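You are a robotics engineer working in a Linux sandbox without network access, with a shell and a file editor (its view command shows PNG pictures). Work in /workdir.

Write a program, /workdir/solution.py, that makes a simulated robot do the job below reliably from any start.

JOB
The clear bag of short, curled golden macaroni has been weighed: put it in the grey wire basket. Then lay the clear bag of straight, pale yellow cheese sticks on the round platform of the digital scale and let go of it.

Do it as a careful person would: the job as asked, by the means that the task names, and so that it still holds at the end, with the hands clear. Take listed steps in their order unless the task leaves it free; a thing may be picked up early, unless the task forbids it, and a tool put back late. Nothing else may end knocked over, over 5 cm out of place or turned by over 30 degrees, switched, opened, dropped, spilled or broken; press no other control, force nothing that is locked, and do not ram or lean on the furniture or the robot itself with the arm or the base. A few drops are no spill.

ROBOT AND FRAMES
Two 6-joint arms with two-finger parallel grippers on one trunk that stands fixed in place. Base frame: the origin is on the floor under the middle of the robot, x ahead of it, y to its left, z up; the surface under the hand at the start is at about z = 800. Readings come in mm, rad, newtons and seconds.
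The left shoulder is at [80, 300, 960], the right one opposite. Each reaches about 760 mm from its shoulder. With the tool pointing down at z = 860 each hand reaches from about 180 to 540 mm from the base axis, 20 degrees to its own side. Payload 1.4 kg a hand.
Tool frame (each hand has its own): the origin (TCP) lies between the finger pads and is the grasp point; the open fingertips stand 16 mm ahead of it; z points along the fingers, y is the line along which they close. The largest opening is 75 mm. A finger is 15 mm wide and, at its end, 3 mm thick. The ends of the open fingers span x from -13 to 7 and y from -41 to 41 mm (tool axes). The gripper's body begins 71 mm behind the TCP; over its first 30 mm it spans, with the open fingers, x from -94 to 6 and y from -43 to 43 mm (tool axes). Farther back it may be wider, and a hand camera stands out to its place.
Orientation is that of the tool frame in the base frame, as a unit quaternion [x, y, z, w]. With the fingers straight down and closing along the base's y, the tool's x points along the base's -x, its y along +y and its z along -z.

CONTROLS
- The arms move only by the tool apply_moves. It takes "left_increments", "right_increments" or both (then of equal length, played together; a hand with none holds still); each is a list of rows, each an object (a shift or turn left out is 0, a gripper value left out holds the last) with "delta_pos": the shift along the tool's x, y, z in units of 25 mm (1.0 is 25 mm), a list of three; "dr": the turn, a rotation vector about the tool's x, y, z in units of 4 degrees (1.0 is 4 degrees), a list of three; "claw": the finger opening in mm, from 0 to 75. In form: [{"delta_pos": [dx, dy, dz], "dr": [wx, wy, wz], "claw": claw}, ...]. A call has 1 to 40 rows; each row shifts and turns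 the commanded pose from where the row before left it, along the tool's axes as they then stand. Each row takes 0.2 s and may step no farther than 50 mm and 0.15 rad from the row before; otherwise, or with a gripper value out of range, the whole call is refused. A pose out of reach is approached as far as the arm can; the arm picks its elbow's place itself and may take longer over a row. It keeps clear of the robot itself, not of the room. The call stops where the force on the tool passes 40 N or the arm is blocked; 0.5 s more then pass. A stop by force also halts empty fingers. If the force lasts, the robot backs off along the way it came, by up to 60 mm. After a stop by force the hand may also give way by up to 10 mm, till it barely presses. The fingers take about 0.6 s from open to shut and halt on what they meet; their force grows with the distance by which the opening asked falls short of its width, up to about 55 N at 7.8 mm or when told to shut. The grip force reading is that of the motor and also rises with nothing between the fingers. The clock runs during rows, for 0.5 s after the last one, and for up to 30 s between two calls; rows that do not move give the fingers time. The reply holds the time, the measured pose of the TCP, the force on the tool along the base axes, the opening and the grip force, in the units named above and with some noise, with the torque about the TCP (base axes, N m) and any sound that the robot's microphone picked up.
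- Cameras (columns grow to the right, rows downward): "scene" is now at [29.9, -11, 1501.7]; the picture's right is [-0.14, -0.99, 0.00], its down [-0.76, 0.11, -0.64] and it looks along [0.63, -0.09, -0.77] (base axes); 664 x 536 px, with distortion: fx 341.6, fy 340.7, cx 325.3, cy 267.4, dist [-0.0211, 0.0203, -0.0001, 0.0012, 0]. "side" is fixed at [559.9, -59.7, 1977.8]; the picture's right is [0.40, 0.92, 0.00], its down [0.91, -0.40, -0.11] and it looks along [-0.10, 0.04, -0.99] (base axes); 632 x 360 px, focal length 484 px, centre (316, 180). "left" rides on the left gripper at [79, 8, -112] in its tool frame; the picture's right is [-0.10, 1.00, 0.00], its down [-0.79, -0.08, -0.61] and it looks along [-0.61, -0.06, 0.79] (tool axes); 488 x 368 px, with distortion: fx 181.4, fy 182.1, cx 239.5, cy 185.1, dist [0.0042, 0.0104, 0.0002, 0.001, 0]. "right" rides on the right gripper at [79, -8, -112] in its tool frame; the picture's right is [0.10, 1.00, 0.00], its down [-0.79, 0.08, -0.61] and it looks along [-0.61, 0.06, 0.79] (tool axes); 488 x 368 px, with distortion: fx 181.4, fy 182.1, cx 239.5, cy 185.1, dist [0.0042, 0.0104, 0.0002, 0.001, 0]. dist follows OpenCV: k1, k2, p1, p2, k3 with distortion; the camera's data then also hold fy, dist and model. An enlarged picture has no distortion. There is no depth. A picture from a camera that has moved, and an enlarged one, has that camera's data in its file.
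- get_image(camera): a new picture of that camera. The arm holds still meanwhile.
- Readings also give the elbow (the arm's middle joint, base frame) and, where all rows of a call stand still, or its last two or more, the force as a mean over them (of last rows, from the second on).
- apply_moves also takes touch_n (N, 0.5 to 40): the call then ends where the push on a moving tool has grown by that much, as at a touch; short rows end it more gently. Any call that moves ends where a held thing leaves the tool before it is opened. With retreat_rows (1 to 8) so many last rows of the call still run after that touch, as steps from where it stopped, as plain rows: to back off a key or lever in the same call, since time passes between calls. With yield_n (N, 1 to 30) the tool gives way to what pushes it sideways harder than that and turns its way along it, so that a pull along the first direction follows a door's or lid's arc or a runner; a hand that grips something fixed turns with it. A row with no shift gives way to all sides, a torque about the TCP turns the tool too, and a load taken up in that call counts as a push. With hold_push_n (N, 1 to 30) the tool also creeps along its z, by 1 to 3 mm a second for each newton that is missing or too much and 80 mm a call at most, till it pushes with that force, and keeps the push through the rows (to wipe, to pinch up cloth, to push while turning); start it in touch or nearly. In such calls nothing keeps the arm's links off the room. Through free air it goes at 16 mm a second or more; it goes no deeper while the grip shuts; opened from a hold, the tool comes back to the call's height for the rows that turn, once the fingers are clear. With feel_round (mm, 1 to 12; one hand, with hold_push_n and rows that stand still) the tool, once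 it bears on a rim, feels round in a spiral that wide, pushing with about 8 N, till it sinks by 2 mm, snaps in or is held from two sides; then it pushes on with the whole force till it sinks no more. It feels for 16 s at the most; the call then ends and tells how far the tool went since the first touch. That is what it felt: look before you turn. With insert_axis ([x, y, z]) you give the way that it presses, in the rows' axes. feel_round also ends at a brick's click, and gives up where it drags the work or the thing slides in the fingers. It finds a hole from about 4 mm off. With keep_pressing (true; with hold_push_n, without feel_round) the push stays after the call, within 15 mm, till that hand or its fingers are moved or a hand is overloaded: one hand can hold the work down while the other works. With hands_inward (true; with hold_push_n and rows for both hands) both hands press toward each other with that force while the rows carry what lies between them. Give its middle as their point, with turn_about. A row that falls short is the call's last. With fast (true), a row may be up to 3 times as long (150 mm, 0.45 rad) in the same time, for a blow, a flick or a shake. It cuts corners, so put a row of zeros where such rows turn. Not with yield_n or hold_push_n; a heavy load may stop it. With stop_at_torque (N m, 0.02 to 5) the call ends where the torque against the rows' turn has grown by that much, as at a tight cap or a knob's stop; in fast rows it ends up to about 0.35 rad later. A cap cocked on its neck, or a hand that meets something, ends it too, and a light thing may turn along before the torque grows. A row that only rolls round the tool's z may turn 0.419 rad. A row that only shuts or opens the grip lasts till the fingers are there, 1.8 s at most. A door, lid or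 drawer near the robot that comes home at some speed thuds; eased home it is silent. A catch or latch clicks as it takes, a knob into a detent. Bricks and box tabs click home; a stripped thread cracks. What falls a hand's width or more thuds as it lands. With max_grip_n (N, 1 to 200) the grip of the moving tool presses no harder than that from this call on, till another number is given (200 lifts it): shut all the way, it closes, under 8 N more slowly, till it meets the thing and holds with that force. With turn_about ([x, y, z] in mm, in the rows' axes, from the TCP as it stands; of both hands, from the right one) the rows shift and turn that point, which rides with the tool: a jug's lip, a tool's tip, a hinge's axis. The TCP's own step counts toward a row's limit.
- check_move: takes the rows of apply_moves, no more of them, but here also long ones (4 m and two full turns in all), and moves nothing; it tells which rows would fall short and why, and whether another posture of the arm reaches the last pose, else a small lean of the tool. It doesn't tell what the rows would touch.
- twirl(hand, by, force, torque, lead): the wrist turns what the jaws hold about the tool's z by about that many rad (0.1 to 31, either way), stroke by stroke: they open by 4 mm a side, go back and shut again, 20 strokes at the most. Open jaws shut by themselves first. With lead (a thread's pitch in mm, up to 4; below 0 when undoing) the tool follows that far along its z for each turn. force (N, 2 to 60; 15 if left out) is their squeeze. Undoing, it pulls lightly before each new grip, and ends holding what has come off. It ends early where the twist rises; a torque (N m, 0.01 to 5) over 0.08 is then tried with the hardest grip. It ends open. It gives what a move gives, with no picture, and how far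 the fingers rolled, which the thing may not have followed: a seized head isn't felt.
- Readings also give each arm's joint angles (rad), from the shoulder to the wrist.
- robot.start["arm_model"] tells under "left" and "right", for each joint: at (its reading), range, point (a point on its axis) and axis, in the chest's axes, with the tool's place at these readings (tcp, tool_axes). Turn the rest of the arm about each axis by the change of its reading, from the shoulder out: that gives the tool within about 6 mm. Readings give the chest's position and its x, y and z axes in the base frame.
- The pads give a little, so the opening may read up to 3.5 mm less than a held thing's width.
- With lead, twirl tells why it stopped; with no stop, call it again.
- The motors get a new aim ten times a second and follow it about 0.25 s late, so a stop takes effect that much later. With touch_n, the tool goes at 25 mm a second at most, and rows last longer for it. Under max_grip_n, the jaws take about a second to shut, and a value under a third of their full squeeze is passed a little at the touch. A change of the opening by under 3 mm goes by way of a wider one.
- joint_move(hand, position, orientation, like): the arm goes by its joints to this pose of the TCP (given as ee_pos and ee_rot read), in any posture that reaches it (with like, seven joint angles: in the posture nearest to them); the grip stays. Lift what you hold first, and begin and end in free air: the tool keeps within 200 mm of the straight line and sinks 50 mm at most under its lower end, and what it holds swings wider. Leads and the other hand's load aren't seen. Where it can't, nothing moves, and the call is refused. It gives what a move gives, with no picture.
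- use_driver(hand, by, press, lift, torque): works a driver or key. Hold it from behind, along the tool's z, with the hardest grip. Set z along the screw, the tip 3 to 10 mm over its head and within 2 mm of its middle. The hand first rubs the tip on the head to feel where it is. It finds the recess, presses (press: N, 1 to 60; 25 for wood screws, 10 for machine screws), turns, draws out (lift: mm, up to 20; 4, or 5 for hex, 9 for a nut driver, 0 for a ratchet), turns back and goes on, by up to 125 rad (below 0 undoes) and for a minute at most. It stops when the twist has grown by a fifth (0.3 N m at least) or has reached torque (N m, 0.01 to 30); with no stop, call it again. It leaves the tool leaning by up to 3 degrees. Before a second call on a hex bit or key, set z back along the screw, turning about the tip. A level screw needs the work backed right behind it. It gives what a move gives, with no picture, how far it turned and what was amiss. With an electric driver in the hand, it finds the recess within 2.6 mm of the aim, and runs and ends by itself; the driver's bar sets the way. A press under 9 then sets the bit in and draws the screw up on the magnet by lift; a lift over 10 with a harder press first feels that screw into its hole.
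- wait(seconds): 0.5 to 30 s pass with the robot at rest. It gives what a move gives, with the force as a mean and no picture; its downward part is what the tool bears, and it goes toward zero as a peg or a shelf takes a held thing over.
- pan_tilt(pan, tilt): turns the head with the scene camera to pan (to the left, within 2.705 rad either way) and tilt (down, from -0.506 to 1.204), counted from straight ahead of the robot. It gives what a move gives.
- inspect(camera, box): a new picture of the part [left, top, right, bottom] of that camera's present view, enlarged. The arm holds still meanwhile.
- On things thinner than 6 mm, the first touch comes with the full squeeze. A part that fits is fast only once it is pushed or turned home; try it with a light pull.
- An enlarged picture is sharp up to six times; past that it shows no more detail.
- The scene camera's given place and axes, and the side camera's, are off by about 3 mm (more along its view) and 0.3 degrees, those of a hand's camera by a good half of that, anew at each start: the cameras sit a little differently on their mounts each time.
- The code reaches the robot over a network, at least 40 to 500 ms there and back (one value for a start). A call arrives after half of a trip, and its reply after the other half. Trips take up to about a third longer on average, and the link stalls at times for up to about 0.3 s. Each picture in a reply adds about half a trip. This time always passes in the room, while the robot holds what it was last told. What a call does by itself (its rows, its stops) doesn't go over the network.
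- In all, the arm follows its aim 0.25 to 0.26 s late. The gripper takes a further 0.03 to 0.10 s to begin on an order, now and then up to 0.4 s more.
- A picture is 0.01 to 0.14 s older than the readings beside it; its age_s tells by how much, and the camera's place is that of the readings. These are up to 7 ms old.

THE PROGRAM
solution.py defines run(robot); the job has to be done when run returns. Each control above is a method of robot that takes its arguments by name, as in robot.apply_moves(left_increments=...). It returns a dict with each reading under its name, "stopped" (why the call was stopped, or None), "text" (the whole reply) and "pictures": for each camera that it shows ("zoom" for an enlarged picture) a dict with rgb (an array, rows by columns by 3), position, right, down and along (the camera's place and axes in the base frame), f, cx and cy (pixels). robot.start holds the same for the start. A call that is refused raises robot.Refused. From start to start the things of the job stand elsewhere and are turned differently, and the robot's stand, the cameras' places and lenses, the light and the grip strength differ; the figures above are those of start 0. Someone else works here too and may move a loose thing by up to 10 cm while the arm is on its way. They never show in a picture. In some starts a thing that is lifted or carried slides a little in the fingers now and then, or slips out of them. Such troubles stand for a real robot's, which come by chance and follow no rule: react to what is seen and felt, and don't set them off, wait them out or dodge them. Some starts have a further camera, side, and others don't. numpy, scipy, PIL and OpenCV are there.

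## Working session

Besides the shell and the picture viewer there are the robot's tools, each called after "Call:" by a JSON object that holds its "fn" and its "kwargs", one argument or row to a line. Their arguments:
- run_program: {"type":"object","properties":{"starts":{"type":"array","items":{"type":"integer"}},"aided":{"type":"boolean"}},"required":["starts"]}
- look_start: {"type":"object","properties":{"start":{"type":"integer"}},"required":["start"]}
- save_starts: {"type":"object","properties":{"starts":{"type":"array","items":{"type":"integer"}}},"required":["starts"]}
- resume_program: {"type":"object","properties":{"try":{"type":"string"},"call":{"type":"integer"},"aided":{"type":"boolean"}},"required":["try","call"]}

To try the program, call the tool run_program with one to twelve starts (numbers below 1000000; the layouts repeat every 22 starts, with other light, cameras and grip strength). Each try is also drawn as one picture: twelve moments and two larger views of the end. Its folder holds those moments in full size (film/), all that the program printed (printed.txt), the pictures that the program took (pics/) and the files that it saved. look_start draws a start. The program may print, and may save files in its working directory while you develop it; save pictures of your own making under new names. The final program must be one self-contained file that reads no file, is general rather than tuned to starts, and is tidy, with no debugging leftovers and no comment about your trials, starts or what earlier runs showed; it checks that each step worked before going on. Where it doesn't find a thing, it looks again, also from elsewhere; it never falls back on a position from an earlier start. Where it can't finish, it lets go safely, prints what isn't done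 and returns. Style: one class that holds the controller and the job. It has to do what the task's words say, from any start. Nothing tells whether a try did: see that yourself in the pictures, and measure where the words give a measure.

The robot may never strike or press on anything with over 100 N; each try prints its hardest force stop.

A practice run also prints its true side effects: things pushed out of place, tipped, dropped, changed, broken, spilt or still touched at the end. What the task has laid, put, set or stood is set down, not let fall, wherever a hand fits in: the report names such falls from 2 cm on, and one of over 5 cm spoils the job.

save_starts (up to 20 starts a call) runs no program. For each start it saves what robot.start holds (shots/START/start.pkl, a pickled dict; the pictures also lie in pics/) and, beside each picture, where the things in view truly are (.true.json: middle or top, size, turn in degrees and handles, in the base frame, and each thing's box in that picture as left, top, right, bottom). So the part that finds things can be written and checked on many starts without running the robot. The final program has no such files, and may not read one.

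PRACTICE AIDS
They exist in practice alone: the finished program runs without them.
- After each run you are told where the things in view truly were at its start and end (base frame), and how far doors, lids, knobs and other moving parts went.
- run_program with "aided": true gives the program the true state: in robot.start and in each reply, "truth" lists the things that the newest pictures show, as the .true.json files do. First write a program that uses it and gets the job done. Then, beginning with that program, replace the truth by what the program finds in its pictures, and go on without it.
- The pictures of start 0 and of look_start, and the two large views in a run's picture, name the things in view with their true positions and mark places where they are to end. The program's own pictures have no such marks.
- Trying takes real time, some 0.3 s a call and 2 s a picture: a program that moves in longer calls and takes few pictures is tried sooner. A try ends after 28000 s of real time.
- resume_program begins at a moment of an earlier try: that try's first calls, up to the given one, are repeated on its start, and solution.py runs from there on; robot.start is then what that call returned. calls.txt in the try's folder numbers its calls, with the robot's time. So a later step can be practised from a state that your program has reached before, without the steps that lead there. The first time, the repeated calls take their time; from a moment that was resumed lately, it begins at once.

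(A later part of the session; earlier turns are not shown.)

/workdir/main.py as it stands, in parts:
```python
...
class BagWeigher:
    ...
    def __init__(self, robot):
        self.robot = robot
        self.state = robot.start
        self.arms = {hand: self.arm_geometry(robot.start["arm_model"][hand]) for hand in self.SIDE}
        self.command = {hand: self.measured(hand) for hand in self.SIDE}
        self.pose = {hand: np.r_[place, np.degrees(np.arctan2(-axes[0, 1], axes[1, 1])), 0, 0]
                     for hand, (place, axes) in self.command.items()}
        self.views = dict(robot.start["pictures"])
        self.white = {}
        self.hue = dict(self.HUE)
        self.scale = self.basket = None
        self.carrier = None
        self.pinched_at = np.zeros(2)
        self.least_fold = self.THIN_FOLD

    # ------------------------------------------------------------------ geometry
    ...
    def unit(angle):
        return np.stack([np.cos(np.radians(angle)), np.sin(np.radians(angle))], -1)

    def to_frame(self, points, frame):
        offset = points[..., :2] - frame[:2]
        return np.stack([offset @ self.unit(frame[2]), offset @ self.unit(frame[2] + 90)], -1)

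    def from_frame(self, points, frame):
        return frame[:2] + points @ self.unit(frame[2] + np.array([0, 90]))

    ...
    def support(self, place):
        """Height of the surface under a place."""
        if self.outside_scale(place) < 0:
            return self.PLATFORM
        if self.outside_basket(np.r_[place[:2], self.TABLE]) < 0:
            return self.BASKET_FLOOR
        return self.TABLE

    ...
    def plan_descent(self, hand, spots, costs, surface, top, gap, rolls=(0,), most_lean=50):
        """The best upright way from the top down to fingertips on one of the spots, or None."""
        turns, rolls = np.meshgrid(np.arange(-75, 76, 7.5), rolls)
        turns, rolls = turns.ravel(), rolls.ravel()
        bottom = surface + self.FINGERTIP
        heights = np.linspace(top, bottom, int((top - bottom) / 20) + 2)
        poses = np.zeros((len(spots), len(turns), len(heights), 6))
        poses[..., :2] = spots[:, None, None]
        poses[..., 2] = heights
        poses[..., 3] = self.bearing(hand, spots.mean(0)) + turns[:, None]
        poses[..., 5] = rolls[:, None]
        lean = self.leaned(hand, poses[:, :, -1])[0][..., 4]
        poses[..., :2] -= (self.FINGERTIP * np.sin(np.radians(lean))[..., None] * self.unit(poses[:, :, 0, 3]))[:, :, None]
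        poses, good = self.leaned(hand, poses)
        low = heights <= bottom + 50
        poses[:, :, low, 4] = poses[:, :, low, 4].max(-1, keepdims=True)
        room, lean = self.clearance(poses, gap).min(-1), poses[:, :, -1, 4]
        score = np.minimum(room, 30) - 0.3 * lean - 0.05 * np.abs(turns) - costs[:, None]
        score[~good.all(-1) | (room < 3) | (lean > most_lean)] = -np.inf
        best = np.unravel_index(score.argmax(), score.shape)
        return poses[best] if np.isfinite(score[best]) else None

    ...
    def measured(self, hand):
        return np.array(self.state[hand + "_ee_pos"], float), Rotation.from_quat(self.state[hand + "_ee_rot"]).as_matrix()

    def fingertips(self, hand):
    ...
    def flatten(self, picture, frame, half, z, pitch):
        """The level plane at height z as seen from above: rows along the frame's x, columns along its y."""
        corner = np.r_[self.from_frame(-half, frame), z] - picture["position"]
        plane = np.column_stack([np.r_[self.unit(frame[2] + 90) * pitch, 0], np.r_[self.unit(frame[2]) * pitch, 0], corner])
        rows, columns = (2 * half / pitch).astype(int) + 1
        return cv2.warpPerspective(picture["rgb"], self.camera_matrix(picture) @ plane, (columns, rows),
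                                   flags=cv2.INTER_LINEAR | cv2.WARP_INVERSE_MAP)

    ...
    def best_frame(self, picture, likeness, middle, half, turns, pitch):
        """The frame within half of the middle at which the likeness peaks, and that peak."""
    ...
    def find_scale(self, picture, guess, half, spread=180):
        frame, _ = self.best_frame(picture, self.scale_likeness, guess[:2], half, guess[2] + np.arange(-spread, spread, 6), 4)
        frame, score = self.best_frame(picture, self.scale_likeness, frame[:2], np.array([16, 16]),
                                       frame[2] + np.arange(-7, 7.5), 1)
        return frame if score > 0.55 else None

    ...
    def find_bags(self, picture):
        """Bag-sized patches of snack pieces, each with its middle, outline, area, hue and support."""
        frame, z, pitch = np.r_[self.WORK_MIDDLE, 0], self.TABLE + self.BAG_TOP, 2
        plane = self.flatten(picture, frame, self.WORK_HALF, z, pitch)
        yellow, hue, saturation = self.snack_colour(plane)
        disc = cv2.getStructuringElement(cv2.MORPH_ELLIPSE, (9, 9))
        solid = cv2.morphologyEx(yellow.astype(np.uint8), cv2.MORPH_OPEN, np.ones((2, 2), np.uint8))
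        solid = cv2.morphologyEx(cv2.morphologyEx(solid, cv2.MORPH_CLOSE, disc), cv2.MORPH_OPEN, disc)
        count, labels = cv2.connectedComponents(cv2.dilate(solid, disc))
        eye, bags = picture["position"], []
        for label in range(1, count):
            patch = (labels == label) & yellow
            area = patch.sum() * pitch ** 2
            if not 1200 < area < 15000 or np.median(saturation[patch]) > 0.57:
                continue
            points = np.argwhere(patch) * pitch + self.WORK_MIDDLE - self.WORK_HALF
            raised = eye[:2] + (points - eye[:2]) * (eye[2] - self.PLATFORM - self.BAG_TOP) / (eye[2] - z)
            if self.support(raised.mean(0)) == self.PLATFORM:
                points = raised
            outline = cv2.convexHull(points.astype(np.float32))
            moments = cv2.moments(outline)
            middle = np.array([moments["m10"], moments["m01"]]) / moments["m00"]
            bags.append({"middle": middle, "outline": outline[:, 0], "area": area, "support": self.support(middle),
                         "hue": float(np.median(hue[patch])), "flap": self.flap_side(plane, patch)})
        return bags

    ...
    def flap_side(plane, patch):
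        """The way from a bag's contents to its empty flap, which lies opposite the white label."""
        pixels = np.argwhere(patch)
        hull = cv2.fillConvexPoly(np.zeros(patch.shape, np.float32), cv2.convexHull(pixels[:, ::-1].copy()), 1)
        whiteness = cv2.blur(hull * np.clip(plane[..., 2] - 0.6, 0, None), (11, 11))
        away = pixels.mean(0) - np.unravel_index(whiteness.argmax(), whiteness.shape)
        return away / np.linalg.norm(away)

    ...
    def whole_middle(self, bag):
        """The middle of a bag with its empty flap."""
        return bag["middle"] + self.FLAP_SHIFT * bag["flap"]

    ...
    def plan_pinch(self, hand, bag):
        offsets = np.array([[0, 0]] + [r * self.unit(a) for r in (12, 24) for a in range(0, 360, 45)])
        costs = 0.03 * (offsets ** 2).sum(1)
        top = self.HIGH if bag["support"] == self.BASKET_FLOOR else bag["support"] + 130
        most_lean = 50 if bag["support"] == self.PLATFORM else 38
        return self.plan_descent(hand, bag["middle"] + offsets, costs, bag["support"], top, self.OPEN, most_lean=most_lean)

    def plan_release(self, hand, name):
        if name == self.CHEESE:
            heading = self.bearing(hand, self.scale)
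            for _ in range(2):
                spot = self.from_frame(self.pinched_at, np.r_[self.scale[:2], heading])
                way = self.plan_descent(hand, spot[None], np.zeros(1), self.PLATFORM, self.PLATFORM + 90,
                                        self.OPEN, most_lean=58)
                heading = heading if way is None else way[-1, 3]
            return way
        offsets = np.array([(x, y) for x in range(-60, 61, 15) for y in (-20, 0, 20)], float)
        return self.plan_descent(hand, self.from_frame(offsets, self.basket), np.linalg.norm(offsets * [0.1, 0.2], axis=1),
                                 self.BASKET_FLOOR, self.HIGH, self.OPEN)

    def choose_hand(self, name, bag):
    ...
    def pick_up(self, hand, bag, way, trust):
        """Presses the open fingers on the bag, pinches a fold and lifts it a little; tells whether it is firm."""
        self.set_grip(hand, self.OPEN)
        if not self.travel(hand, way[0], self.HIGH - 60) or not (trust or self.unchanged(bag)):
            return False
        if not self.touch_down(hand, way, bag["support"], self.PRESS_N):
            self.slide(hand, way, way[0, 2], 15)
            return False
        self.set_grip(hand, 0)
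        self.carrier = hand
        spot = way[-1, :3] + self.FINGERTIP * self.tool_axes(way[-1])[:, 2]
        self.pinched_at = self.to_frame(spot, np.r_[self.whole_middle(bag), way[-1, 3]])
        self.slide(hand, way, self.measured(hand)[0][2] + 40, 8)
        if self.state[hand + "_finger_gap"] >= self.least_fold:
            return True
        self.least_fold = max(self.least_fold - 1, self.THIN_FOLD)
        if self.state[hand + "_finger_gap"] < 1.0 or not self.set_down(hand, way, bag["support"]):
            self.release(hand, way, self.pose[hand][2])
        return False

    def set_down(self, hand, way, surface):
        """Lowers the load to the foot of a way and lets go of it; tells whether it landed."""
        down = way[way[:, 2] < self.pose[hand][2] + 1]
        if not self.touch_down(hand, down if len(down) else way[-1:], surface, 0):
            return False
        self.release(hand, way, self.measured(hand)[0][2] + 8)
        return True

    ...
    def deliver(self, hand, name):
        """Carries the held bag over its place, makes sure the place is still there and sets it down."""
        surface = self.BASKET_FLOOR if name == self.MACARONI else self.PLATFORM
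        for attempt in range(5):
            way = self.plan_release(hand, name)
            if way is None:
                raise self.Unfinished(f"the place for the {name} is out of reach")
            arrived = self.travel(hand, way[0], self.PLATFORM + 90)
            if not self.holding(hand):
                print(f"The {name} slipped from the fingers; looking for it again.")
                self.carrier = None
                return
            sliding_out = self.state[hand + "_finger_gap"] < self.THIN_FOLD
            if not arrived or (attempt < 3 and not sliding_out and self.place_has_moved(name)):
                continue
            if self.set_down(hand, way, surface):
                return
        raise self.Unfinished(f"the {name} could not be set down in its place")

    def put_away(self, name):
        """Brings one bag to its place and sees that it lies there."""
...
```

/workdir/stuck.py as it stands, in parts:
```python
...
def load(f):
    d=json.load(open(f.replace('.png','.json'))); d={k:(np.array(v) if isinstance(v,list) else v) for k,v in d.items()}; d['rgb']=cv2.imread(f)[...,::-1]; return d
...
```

```bash
cd /workdir && cat > ip.py <<'EOF'
import re,glob,sys,numpy as np
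np.set_printoptions(precision=0,suppress=True,linewidth=200)
def nums(s): return [float(x) for x in re.findall(r'-?\d+\.?\d*',s)]
R=[]
for pre in sys.argv[1:]:
  for f in sorted(glob.glob(f'runs/{pre}_*/detail.txt')):
    T={};name='';tag='';sc=None;frames=[]
    L=open(f).read().split('\n')
    for i,l in enumerate(L):
        m=re.match(r'\s+T (\w+) \[(.*?)\] (\S*)',l)
        if m: T[m[1]]=np.array(nums(m[2])); T[m[1]+'y']=m[3]; continue
        if '# COND' in l: name=l.split()[2]; continue
        m=re.match(r'\d+ inspect (\S+)',l)
        if m: tag=m[1]; frames=[]
        if '> best_frame' in l: frames.append(nums(l.split('best_frame')[1]))
        if name=='chee' and '> find_bags' in l and tag.startswith('survey'):
            bs=eval(l.split('find_bags',1)[1].replace('array','np.array')); b=max(bs,key=lambda b:b['hue']) if bs else None
            if b and b['support']==836 and frames:
                sc=np.array(frames[0][:2])
                print(f.split('/')[1],'mid',b['middle']-sc,'%.0f'%np.linalg.norm(b['middle']-sc),'whole',b['middle']+15*b['flap']-sc,'%.0f'%np.linalg.norm(b['middle']+15*b['flap']-sc),'true',T['chee'][:2]-sc,'%.0f'%np.linalg.norm(T['chee'][:2]-sc),'area',b['area'],L[i+1].strip())
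EOF
python ip.py 017 018 019 022; cat runs/022_start40/printed.txt; ls runs/022_start40 runs/022_start40/film
```

```text
018_start13 mid [-0. 17.] 17 whole [7. 4.] 8 true [18.  4.] 18 area 5836 > in_place True
018_start14 mid [16. -4.] 16 whole [  7. -16.] 17 true [13. -1.] 13 area 5876 > in_place True
018_start15 mid [  2. -13.] 13 whole [-4.  0.] 4 true [15.  2.] 15 area 5896 > in_place True
018_start16 mid [ -2. -12.] 12 whole [-9.  1.] 9 true [11. -2.] 11 area 6032 > in_place True
018_start20 mid [-13.  30.] 33 whole [-28.  34.] 44 true [-15.  25.] 29 area 7184 > in_place False
018_start20 mid [ 18. -21.] 28 whole [  4. -23.] 23 true [ 14. -25.] 29 area 4908 > in_place True
018_start21 mid [22. 17.] 27 whole [ 6. 20.] 21 true [14.  4.] 15 area 6744 > in_place True
018_start25 mid [14.  4.] 15 whole [ 8. 18.] 19 true [20. 21.] 29 area 5000 > in_place True
018_start32 mid [-1. -2.] 2 whole [  5. -15.] 16 true [20. -6.] 21 area 5952 > in_place True
018_start34 mid [ 3. 13.] 13 whole [ 3. -2.] 3 true [21.  6.] 22 area 6120 > in_place True
018_start5 mid [ 8. -2.] 9 whole [ 10. -17.] 20 true [ 20. -17.] 26 area 6296 > in_place True
018_start9 mid [-10. -13.] 17 whole [-10. -28.] 30 true [ 1. -9.] 9 area 5508 > in_place False
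018_start9 mid [-15.   4.] 16 whole [-11. -11.] 16 true [-2. -7.] 7 area 6616 > in_place True
019_start19 mid [ 12. -35.] 37 whole [ 27. -38.] 46 true [ 32. -29.] 43 area 5032 > in_place False
019_start19 mid [-11. -32.] 34 whole [ -2. -20.] 20 true [  6. -20.] 21 area 6564 > in_place True
019_start20 mid [8. 8.] 11 whole [-6.  9.] 11 true [1. 5.] 5 area 6452 > in_place True
019_start40 mid [ -3. -12.] 12 whole [  3. -25.] 25 true [12. -4.] 13 area 4632 > in_place True
019_start41 mid [  1. -24.] 24 whole [ 16. -26.] 30 true [ 20. -21.] 29 area 4936 > in_place False
019_start41 mid [-21.   3.] 21 whole [-9. 12.] 15 true [-5. 12.] 13 area 6132 > in_place True
019_start42 mid [  6. -12.] 13 whole [ -9. -12.] 15 true [ -1. -16.] 16 area 7176 > in_place True
019_start44 mid [ 17. -14.] 22 whole [ 8. -2.] 9 true [14. -6.] 15 area 6448 > in_place True
019_start45 mid [20. -9.] 22 whole [13.  4.] 14 true [14.  3.] 14 area 6564 > in_place True
019_start46 mid [ 4. -0.] 5 whole [16.  9.] 19 true [10.  9.] 14 area 5548 > in_place True
019_start53 mid [ 0. -6.] 6 whole [ 14. -12.] 18 true [19.  2.] 19 area 5660 > in_place True
019_start54 mid [ -9. -18.] 20 whole [  6. -22.] 23 true [  4. -13.] 14 area 5156 > in_place True
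019_start56 mid [ 6. -1.] 6 whole [  5. -16.] 17 true [21. -8.] 22 area 5964 > in_place True
019_start78 mid [3. 7.] 8 whole [12. -5.] 13 true [17.  6.] 18 area 6072 > in_place True
022_start1 mid [-13.  -7.] 15 whole [-9.  6.] 11 true [1. 1.] 1 area 6212 > in_place True
022_start23 mid [  3. -10.] 10 whole [-8.  1.] 8 true [-8. -3.] 8 area 6216 > in_place True
022_start40 mid [-14.  -2.] 14 whole [-27.  -6.] 28 true [ 9. -9.] 13 area 5260 > in_place False
022_start40 mid [-2. 16.] 16 whole [-12.   6.] 14 true [22. 13.] 26 area 4416 > in_place True
022_start41 mid [ -2. -14.] 14 whole [ 13. -11.] 17 true [13. -5.] 14 area 5740 > in_place True
022_start47 mid [ 2. -8.] 8 whole [0. 7.] 7 true [-1.  3.] 3 area 6700 > in_place True
022_start48 mid [ 9. -8.] 12 whole [0. 4.] 4 true [4. 3.] 5 area 6132 > in_place True
022_start49 mid [9. 9.] 13 whole [12. -6.] 13 true [20. -6.] 21 area 6336 > in_place True
022_start50 mid [ -7. -13.] 15 whole [0. 0.] 0 true [ 0. -1.] 1 area 5588 > in_place True
022_start51 mid [-7.  8.] 11 whole [8. 6.] 10 true [11.  5.] 12 area 5704 > in_place True
022_start52 mid [-26.   5.] 26 whole [-11.   0.] 11 true [-11.   5.] 12 area 6276 > in_place True
022_start62 mid [-6.  8.] 10 whole [-13.  -4.] 14 true [8. 0.] 8 area 5384 > in_place True
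022_start63 mid [-19.  -2.] 19 whole [-31. -11.] 33 true [ 2. -3.] 4 area 6168 > in_place False
022_start63 mid [-5. 24.] 25 whole [-19.  17.] 25 true [15. 21.] 26 area 4664 > in_place True
Done: the macaroni bag is in the basket and the cheese stick bag lies on the scale.
runs/022_start40:
calls.txt
detail.txt
film
film.png
log.pkl
pics
printed.txt
solution.py

runs/022_start40/film:
00_0s.png
01_13s.png
02_33s.png
03_48s.png
04_68s.png
05_87s.png
06_106s.png
07_128s.png
08_153s.png
09_172s.png
10_204s.png
11_237s.png
```

```bash
cd /workdir && cat > ipv.py <<'EOF'
import pickle,sys,numpy as np,cv2
from PIL import Image
tiles=[]
for run in sys.argv[1:]:
    L=pickle.load(open(f'runs/{run}/log.pkl','rb'))
    for e in L:
        if e['cam']=='zoom' and 'survey' in e['tag'] and e['truth']:
            T={t['name'][:4]:t for t in e['truth']}
            if 'chee' in T and 'digi' in T and T['chee']['centre'][2]>835:
                p=e['pic']; K=np.array([[p['f'],0,p['cx']],[0,p['f'],p['cy']],[0,0,1]])@np.array([p['right'],p['down'],p['along']])
                c=np.array(T['digi']['centre']); c[0]+=20;c[2]=845
                u,v,d=K@(c-p['position']); u=int(u/d);v=int(v/d)
                im=np.pad(p['rgb'],((100,100),(100,100),(0,0)))[v+20:v+180,u+20:u+180]
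                im=cv2.resize(im,None,fx=2.4,fy=2.4,interpolation=cv2.INTER_CUBIC)
                cv2.putText(im,run+' '+str(e['n']),(5,15),0,0.5,(255,0,0),1)
                tiles.append(im)
while len(tiles)%4: tiles.append(np.zeros_like(tiles[0]))
Image.fromarray(np.vstack([np.hstack(tiles[i:i+4]) for i in range(0,len(tiles),4)])).save('/tmp/ipv.png')
EOF
python ipv.py 022_start40 022_start63 019_start41 018_start9 018_start20 019_start19
```

```text
Traceback (most recent call last):
  File "/workdir/ipv.py", line 18, in <module>
    Image.fromarray(np.vstack([np.hstack(tiles[i:i+4]) for i in range(0,len(tiles),4)])).save('/tmp/ipv.png')
                    ~~~~~~~~~^^^^^^^^^^^^^^^^^^^^^^^^^^^^^^^^^^^^^^^^^^^^^^^^^^^^^^^^^^
ValueError: need at least one array to concatenate
```

View /tmp/ipv.png

```text
The path /tmp/ipv.png does not exist. Please provide a valid path.
```

```bash
cd /workdir && python - <<'EOF'
import pickle
L=pickle.load(open('runs/022_start40/log.pkl','rb'))
for e in L: print(e['cam'],e['tag'],e['n'],[(t['name'][:4],t['centre']) for t in (e['truth'] or []) if t['name'][:4] in('chee','digi')])
EOF
```

```text
scene _run_code/turn_head 2 [('chee', [599.0, 168.0, 813.0]), ('digi', [520.0, 0.0, 814.0])]
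zoom survey/look 7 [('chee', [599.0, 168.0, 813.0])]
zoom unchanged/look 10 [('chee', [599.0, 168.0, 813.0]), ('digi', [520.0, 0.0, 814.0])]
right stays_behind/hand_view 35 [('chee', [599.0, 168.0, 813.0]), ('digi', [521.0, 0.0, 814.0])]
right stays_behind/hand_view 37 [('chee', [599.0, 168.0, 813.0]), ('digi', [521.0, 0.0, 814.0])]
zoom survey/look 40 [('chee', [599.0, 168.0, 813.0])]
zoom place_has_moved/look 58 [('chee', [599.0, 168.0, 813.0]), ('digi', [521.0, 0.0, 814.0])]
right stays_behind/hand_view 65 [('chee', [599.0, 168.0, 813.0]), ('digi', [521.0, 0.0, 814.0])]
right stays_behind/hand_view 67 [('chee', [599.0, 168.0, 813.0]), ('digi', [521.0, 0.0, 814.0])]
zoom survey/look 70 [('chee', [599.0, 168.0, 813.0])]
zoom survey/look 71 [('chee', [599.0, 168.0, 813.0])]
zoom unchanged/look 74 [('chee', [599.0, 168.0, 813.0]), ('digi', [521.0, 0.0, 814.0])]
zoom place_has_moved/look 89 [('chee', [559.0, 7.0, 922.0]), ('digi', [521.0, 0.0, 814.0])]
left stays_behind/hand_view 99 [('chee', [554.0, -6.0, 850.0]), ('digi', [521.0, 0.0, 814.0])]
left stays_behind/hand_view 101 [('chee', [553.0, -6.0, 850.0]), ('digi', [521.0, 0.0, 814.0])]
zoom survey/look 104 [('chee', [553.0, -6.0, 850.0])]
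zoom unchanged/look 107 [('chee', [553.0, -6.0, 850.0]), ('digi', [521.0, 0.0, 814.0])]
zoom place_has_moved/look 124 [('chee', [565.0, 11.0, 905.0]), ('digi', [522.0, 0.0, 814.0])]
left stays_behind/hand_view 133 [('chee', [566.0, 15.0, 849.0]), ('digi', [522.0, 0.0, 814.0])]
left stays_behind/hand_view 135 [('chee', [565.0, 15.0, 849.0]), ('digi', [522.0, 0.0, 814.0])]
zoom survey/look 138 [('chee', [565.0, 15.0, 849.0])]
```

```bash
cd /workdir && python - <<'EOF'
import re
s=open('ipv.py').read()
s=s.replace("""    for e in L:
        if e['cam']""","""    T={}
    for e in L:
        T.update({t['name'][:4]:t for t in e['truth'] or []})
        if e['cam']""").replace("""            T={t['name'][:4]:t for t in e['truth']}\n""","")
open('ipv.py','w').write(s)
EOF
python ipv.py 022_start40 022_start63 019_start41 018_start9 018_start20 019_start19
```

```text
(no output)
```

View /tmp/ipv.png

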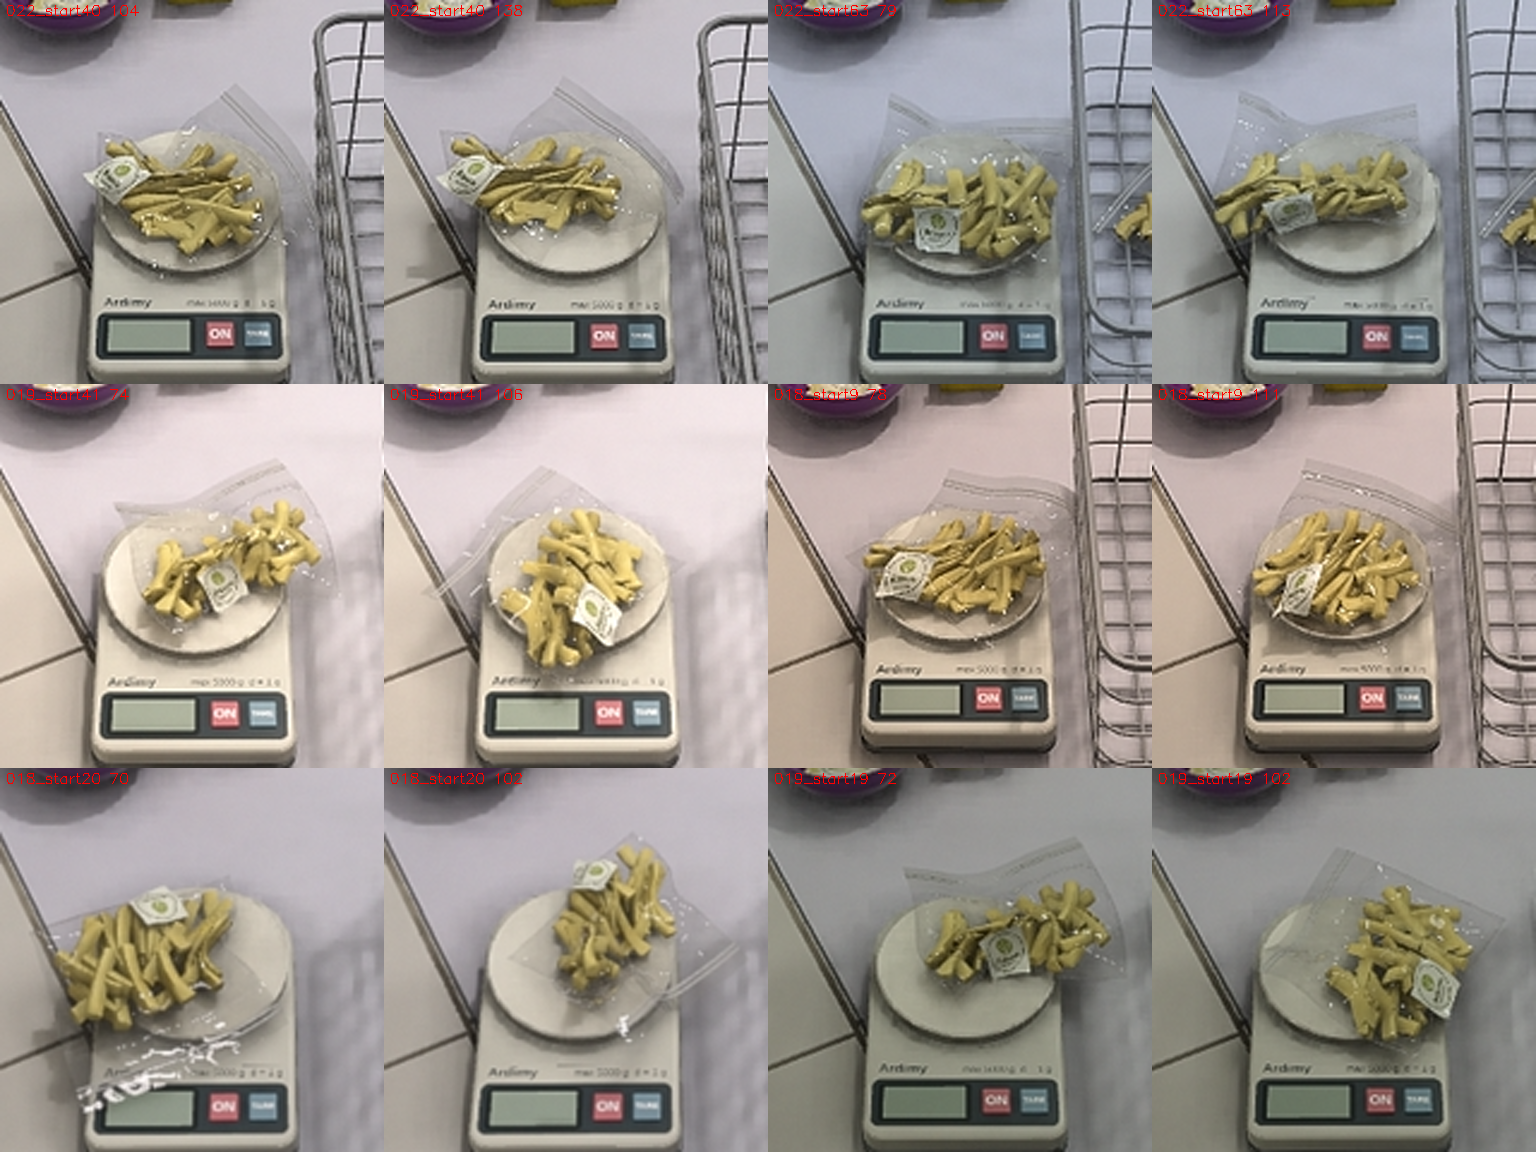

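```bash
cd /workdir && cat > ip2.py <<'EOF'
import re,glob,sys,numpy as np
np.set_printoptions(precision=0,suppress=True,linewidth=200)
def nums(s): return [float(x) for x in re.findall(r'-?\d+\.?\d*',s)]
u=lambda a:np.array([np.cos(np.radians(a)),np.sin(np.radians(a))])
R=[]
for pre in sys.argv[1:]:
  for f in sorted(glob.glob(f'runs/{pre}_*/detail.txt')):
    T={};name='';tag='';frames=[];fa=None;laid=None;held=None
    for l in open(f):
        m=re.match(r'\s+T (\w+) \[(.*?)\] (\S*)',l)
        if m: T[m[1]]=np.array(nums(m[2])); continue
        if '# COND' in l: name=l.split()[2]; continue
        m=re.match(r'\d+ inspect (\S+)',l)
        if m: tag=m[1]; frames=[]
        if '> best_frame' in l: frames.append(nums(l.split('best_frame')[1]))
        if name!='chee': continue
        if '> find_bags' in l and tag.startswith('survey'):
            bs=eval(l.split('find_bags',1)[1].replace('array','np.array')); b=max(bs,key=lambda b:b['hue']) if bs else None
            if b and b['support']==836 and frames and laid is not None:
                R.append((f.split('/')[1],b['middle'],b['flap'],u(laid),T['chee'][:2],np.array(frames[0][:2]))); fa=laid
            elif b: fa=np.degrees(np.arctan2(b['flap'][1],b['flap'][0]))
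        m=re.match(r'(\d+) \[(\d+)\] (\S+) (\w) p\[(.*?)\] e\[(.*?)\] ori\[(.*?)\] F\[(.*?)\] gap (\S+)',l)
        if m:
            o=nums(m[7])
            if m[3]=='pick_up/set_grip' and float(m[9])<60: held=fa-o[0]
            if m[3]=='release/set_grip' and held is not None: laid=held+o[0]
mid,fl,la,tr,sc=[np.array([r[i] for r in R]) for i in range(1,6)]
for n,e in(('mid',mid),('seen',mid+15*fl),('laid',mid+15*la),('laid20',mid+20*la)):
    d=tr-e; print(n,len(d),'bias',d.mean(0),'sd',d.std(0),'max',np.linalg.norm(d-d.mean(0),axis=1).max().round(), 'redo',(np.linalg.norm(e-sc,axis=1)>27).sum(),'worst true accepted',np.linalg.norm(tr-sc,axis=1)[np.linalg.norm(e-sc,axis=1)<=27].max().round())
for r in R:
    if max(np.linalg.norm(r[1]+15*r[3]-r[5]),np.linalg.norm(r[1]+15*r[2]-r[5]))>24: print(r[0],'mid',r[1]-r[5],'laid %.0f seen %.0f true %.0f'%(np.linalg.norm(r[1]+15*r[3]-r[5]),np.linalg.norm(r[1]+15*r[2]-r[5]),np.linalg.norm(r[4]-r[5])))
EOF
python ip2.py 018 019 022
```

```text
mid 41 bias [10.  1.] sd [10.  9.] max 22.0 redo 5 worst true accepted 29.0
seen 41 bias [10.  3.] sd [10.  7.] max 27.0 redo 6 worst true accepted 29.0
laid 41 bias [9. 1.] sd [6. 7.] max 18.0 redo 3 worst true accepted 29.0
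laid20 41 bias [8. 1.] sd [ 7. 10.] max 22.0 redo 5 worst true accepted 29.0
018_start20 mid [-13.  30.] laid 43 seen 44 true 29
018_start9 mid [-10. -13.] laid 28 seen 30 true 9
019_start19 mid [ 12. -35.] laid 38 seen 46 true 43
019_start19 mid [-11. -32.] laid 25 seen 20 true 21
019_start40 mid [ -3. -12.] laid 24 seen 25 true 13
019_start41 mid [  1. -24.] laid 22 seen 30 true 29
022_start40 mid [-14.  -2.] laid 22 seen 28 true 13
022_start63 mid [-19.  -2.] laid 6 seen 33 true 4
022_start63 mid [-5. 24.] laid 26 seen 25 true 26
```

```bash
cd /workdir && cp main.py main_v3.py && python - <<'EOF'
s=open('main.py').read()
def rep(a,b):
    global s
    assert s.count(a)==1,a
    s=s.replace(a,b)
rep("""        self.pinched_at = np.zeros(2)
        self.least_fold = self.THIN_FOLD
""","""        self.pinched_at, self.held_flap, self.laid_flap = np.zeros((3, 2))
        self.least_fold = self.THIN_FOLD
""")
rep("""            bags.append({"middle": middle, "outline": outline[:, 0], "area": area, "support": self.support(middle),
                         "hue": float(np.median(hue[patch])), "flap": self.flap_side(plane, patch)})
""","""            support = self.support(middle)
            # The label does not stand out on the white platform: there the flap points as it was laid.
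            flap = self.laid_flap if support == self.PLATFORM else self.flap_side(plane, patch)
            bags.append({"middle": middle, "outline": outline[:, 0], "area": area, "support": support,
                         "hue": float(np.median(hue[patch])), "flap": flap})
""")
rep("""        self.pinched_at = self.to_frame(spot, np.r_[self.whole_middle(bag), way[-1, 3]])
""","""        self.pinched_at = self.to_frame(spot, np.r_[self.whole_middle(bag), way[-1, 3]])
        self.held_flap = self.to_frame(bag["flap"], np.r_[0, 0, way[-1, 3]])
""")
rep("""            if self.set_down(hand, way, surface):
                return
        raise""","""            if self.set_down(hand, way, surface):
                if name == self.CHEESE:
                    self.laid_flap = self.from_frame(self.held_flap, np.r_[0, 0, way[-1, 3]])
                return
        raise""")
open('main.py','w').write(s)
EOF
awk 'length>120{print FILENAME": "FNR": "length}' main.py
```

```text
main.py: 179: 123
main.py: 192: 122
main.py: 336: 124
main.py: 399: 126
main.py: 560: 123
main.py: 572: 123
```

```bash
cd /workdir && python - <<'EOF'
s=open('main.py').read()
def rep(a,b):
    global s
    assert s.count(a)==1,a
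    s=s.replace(a,b)
rep("""        poses[..., :2] -= (self.FINGERTIP * np.sin(np.radians(lean))[..., None] * self.unit(poses[:, :, 0, 3]))[:, :, None]
""","""        tips_ahead = self.FINGERTIP * np.sin(np.radians(lean))[..., None] * self.unit(poses[:, :, 0, 3])
        poses[..., :2] -= tips_ahead[:, :, None]
""")
rep("""        return np.array(self.state[hand + "_ee_pos"], float), Rotation.from_quat(self.state[hand + "_ee_rot"]).as_matrix()
""","""        axes = Rotation.from_quat(self.state[hand + "_ee_rot"]).as_matrix()
        return np.array(self.state[hand + "_ee_pos"], float), axes
""")
rep("""        plane = np.column_stack([np.r_[self.unit(frame[2] + 90) * pitch, 0], np.r_[self.unit(frame[2]) * pitch, 0], corner])
""","""        steps = [np.r_[self.unit(frame[2] + turn) * pitch, 0] for turn in (90, 0)]
        plane = np.column_stack(steps + [corner])
""")
rep("""        frame, _ = self.best_frame(picture, self.scale_likeness, guess[:2], half, guess[2] + np.arange(-spread, spread, 6), 4)
""","""        frame, _ = self.best_frame(picture, self.scale_likeness, guess[:2], half,
                                   guess[2] + np.arange(-spread, spread, 6), 4)
""")
rep("""        return self.plan_descent(hand, bag["middle"] + offsets, costs, bag["support"], top, self.OPEN, most_lean=most_lean)
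""","""        return self.plan_descent(hand, bag["middle"] + offsets, costs, bag["support"], top, self.OPEN,
                                 most_lean=most_lean)
""")
rep("""        return self.plan_descent(hand, self.from_frame(offsets, self.basket), np.linalg.norm(offsets * [0.1, 0.2], axis=1),
                                 self.BASKET_FLOOR, self.HIGH, self.OPEN)
""","""        spots, costs = self.from_frame(offsets, self.basket), np.linalg.norm(offsets * [0.1, 0.2], axis=1)
        return self.plan_descent(hand, spots, costs, self.BASKET_FLOOR, self.HIGH, self.OPEN)
""")
open('main.py','w').write(s)
EOF
awk 'length>120{print FILENAME": "FNR": "length}' main.py; python -c "import main"; sed -n '/COND chee/,$p' runs/022_start49/detail.txt | cut -c1-190 | tail -42
```

```text
113 [174] g/touch_down l p[569.1 230.9 817.6] e[10.5 -1.2 36.6] ori[-7.8  9.2  0. ] F[ 4 -1 11] gap 74.7 gf 0.0   
114 [175] g/touch_down l p[569.1 229.6 816.9] e[11.9 -2.6 42.9] ori[-7.8  8.7  0. ] F[-4  0 11] gap 75.0 gf 0.1   
115 [176] g/touch_down l p[569.4 230.1 816.5] e[13.7 -2.8 49.5] ori[-7.8  8.3  0. ] F[-6  1 14] gap 74.7 gf 0.0   
    > touch_down True
116 [180] pick_up/set_grip l p[572.2 215.9 817.2] e[ 16.5 -17.   50.2] ori[-7.8  8.3  0. ] F[ 3 -2 13] gap 8.2 gf 27.8   
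      T chee [586. 204. 810.]  lowcorner 805 top 833
117 [184] pick_up/slide l p[563.1 228.  848.7] e[-3.  -3.  -8.5] ori[-7.8 12.3  0. ] F[-10   0  -2] gap 5.4 gf 29.1   
      T chee [574. 218. 834.]  lowcorner 822 top 858
    > pick_up True
    > plan_descent [548.9  23.3 926.  -29.5  30.    0. ] [548.9  23.3 852.  -29.5  26.    0. ] room 56
    > plan_descent [548.5  23.5 926.  -29.5  28.    0. ] [548.5  23.5 852.  -29.5  26.    0. ] room 56
118 [187] deliver/travel l p[546.8  22.5 930.2] e[-1.7 -1.   4.2] ori[-29.5  28.    0. ] F[-1  0  1] gap 1.8 gf 34.8   
      T chee [557.   1. 909.]  lowcorner 887 top 939
    > holding True
119 inspect place_has_moved/look
    > best_frame (array([550.,   6.,   1.]), 0.87)
    > place_has_moved False
120 [188] g/touch_down l p[547.   22.2 885.3] e[-1.5 -1.3  5.3] ori[-29.5  26.    0. ] F[-10   6  -1] gap 1.5 gf 34.2   
      T chee [556.   0. 864.]  lowcorner 840 top 894
121 [189] g/touch_down l p[548.3  21.7 878.8] e[-1.  -2.4  5.8] ori[-29.5  26.    0. ] F[0 0 1] gap 1.5 gf 34.0   
      T chee [557.  -1. 858.]  lowcorner 834 top 887
122 [190] g/touch_down l p[548.1  23.  869.4] e[-1.3 -2.   3.4] ori[-29.5  26.    0. ] F[ 4 -4  3] gap 1.6 gf 31.5   
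      T chee [557.   0. 849.]  lowcorner 831 top 876
123 [191] g/touch_down l p[548.9  22.5 864.9] e[-0.7 -2.7  5.9] ori[-29.5  26.    0. ] F[ 2 -2  2] gap 1.3 gf 30.5   
124 [193] g/touch_down l p[548.3  22.9 862.7] e[-1.1 -2.8 10.7] ori[-29.5  26.    0. ] F[11 -6  5] gap 1.3 gf 30.8   
125 [194] g/touch_down l p[549.2  22.8 860.2] e[-0.3 -3.2 15.2] ori[-29.5  25.8   0. ] F[ 5 -3  6] gap 1.6 gf 34.0   
      T chee [563.  -2. 846.]  lowcorner 840 top 866
    > touch_down True
126 [195] release/slide l p[546.6  24.1 871.3] e[-1.9  0.6  3.1] ori[-29.5  26.    0. ] F[-3  2  0] gap 1.5 gf 33.3   
      T chee [563.   0. 864.]  lowcorner 842 top 897
127 [196] release/set_grip l p[549.2  23.  873.8] e[ 0.7 -0.5  5.6] ori[-29.5  26.    0. ] F[-2  0  0] gap 75.2 gf 0.0   
      T chee [570.   0. 845.]  lowcorner 836 top 865
128 get_image stays_behind/hand_view
129 [198] stays_behind/slide l p[547.7  23.8 893.2] e[ -0.8   0.3 -10. ] ori[-29.5  27.5   0. ] F[ 7 -6  0] gap 75.2 gf 0.0   
130 get_image stays_behind/hand_view
    > stays_behind True
131 [199] release/slide l p[548.7  22.8 923.9] e[ 0.2 -0.7 -2.1] ori[-29.5  28.    0. ] F[-10   6  -2] gap 75.2 gf 0.1   
132 [204] park/travel l p[ 301.3  421.5 1036.1] e[ 1.3  1.5 -0.9] ori[20. 10.  0.] F[2 0 1] gap 75.2 gf 0.0   
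133 inspect survey/look
    > best_frame (array([550.,   6.,   1.]), 0.89)
    > find_bags [{'middle': array([ 508.9, -227. ]), 'area': np.int64(7084), 'support': 805.0, 'hue': 45.3, 'flap': array([-1. , -0.3])}, {'middle': array([559.,  15.]), 'area': np.int64(633
    > in_place True
```

```bash
cd /workdir && cp main.py solution.py
```

```text
(no output)
```

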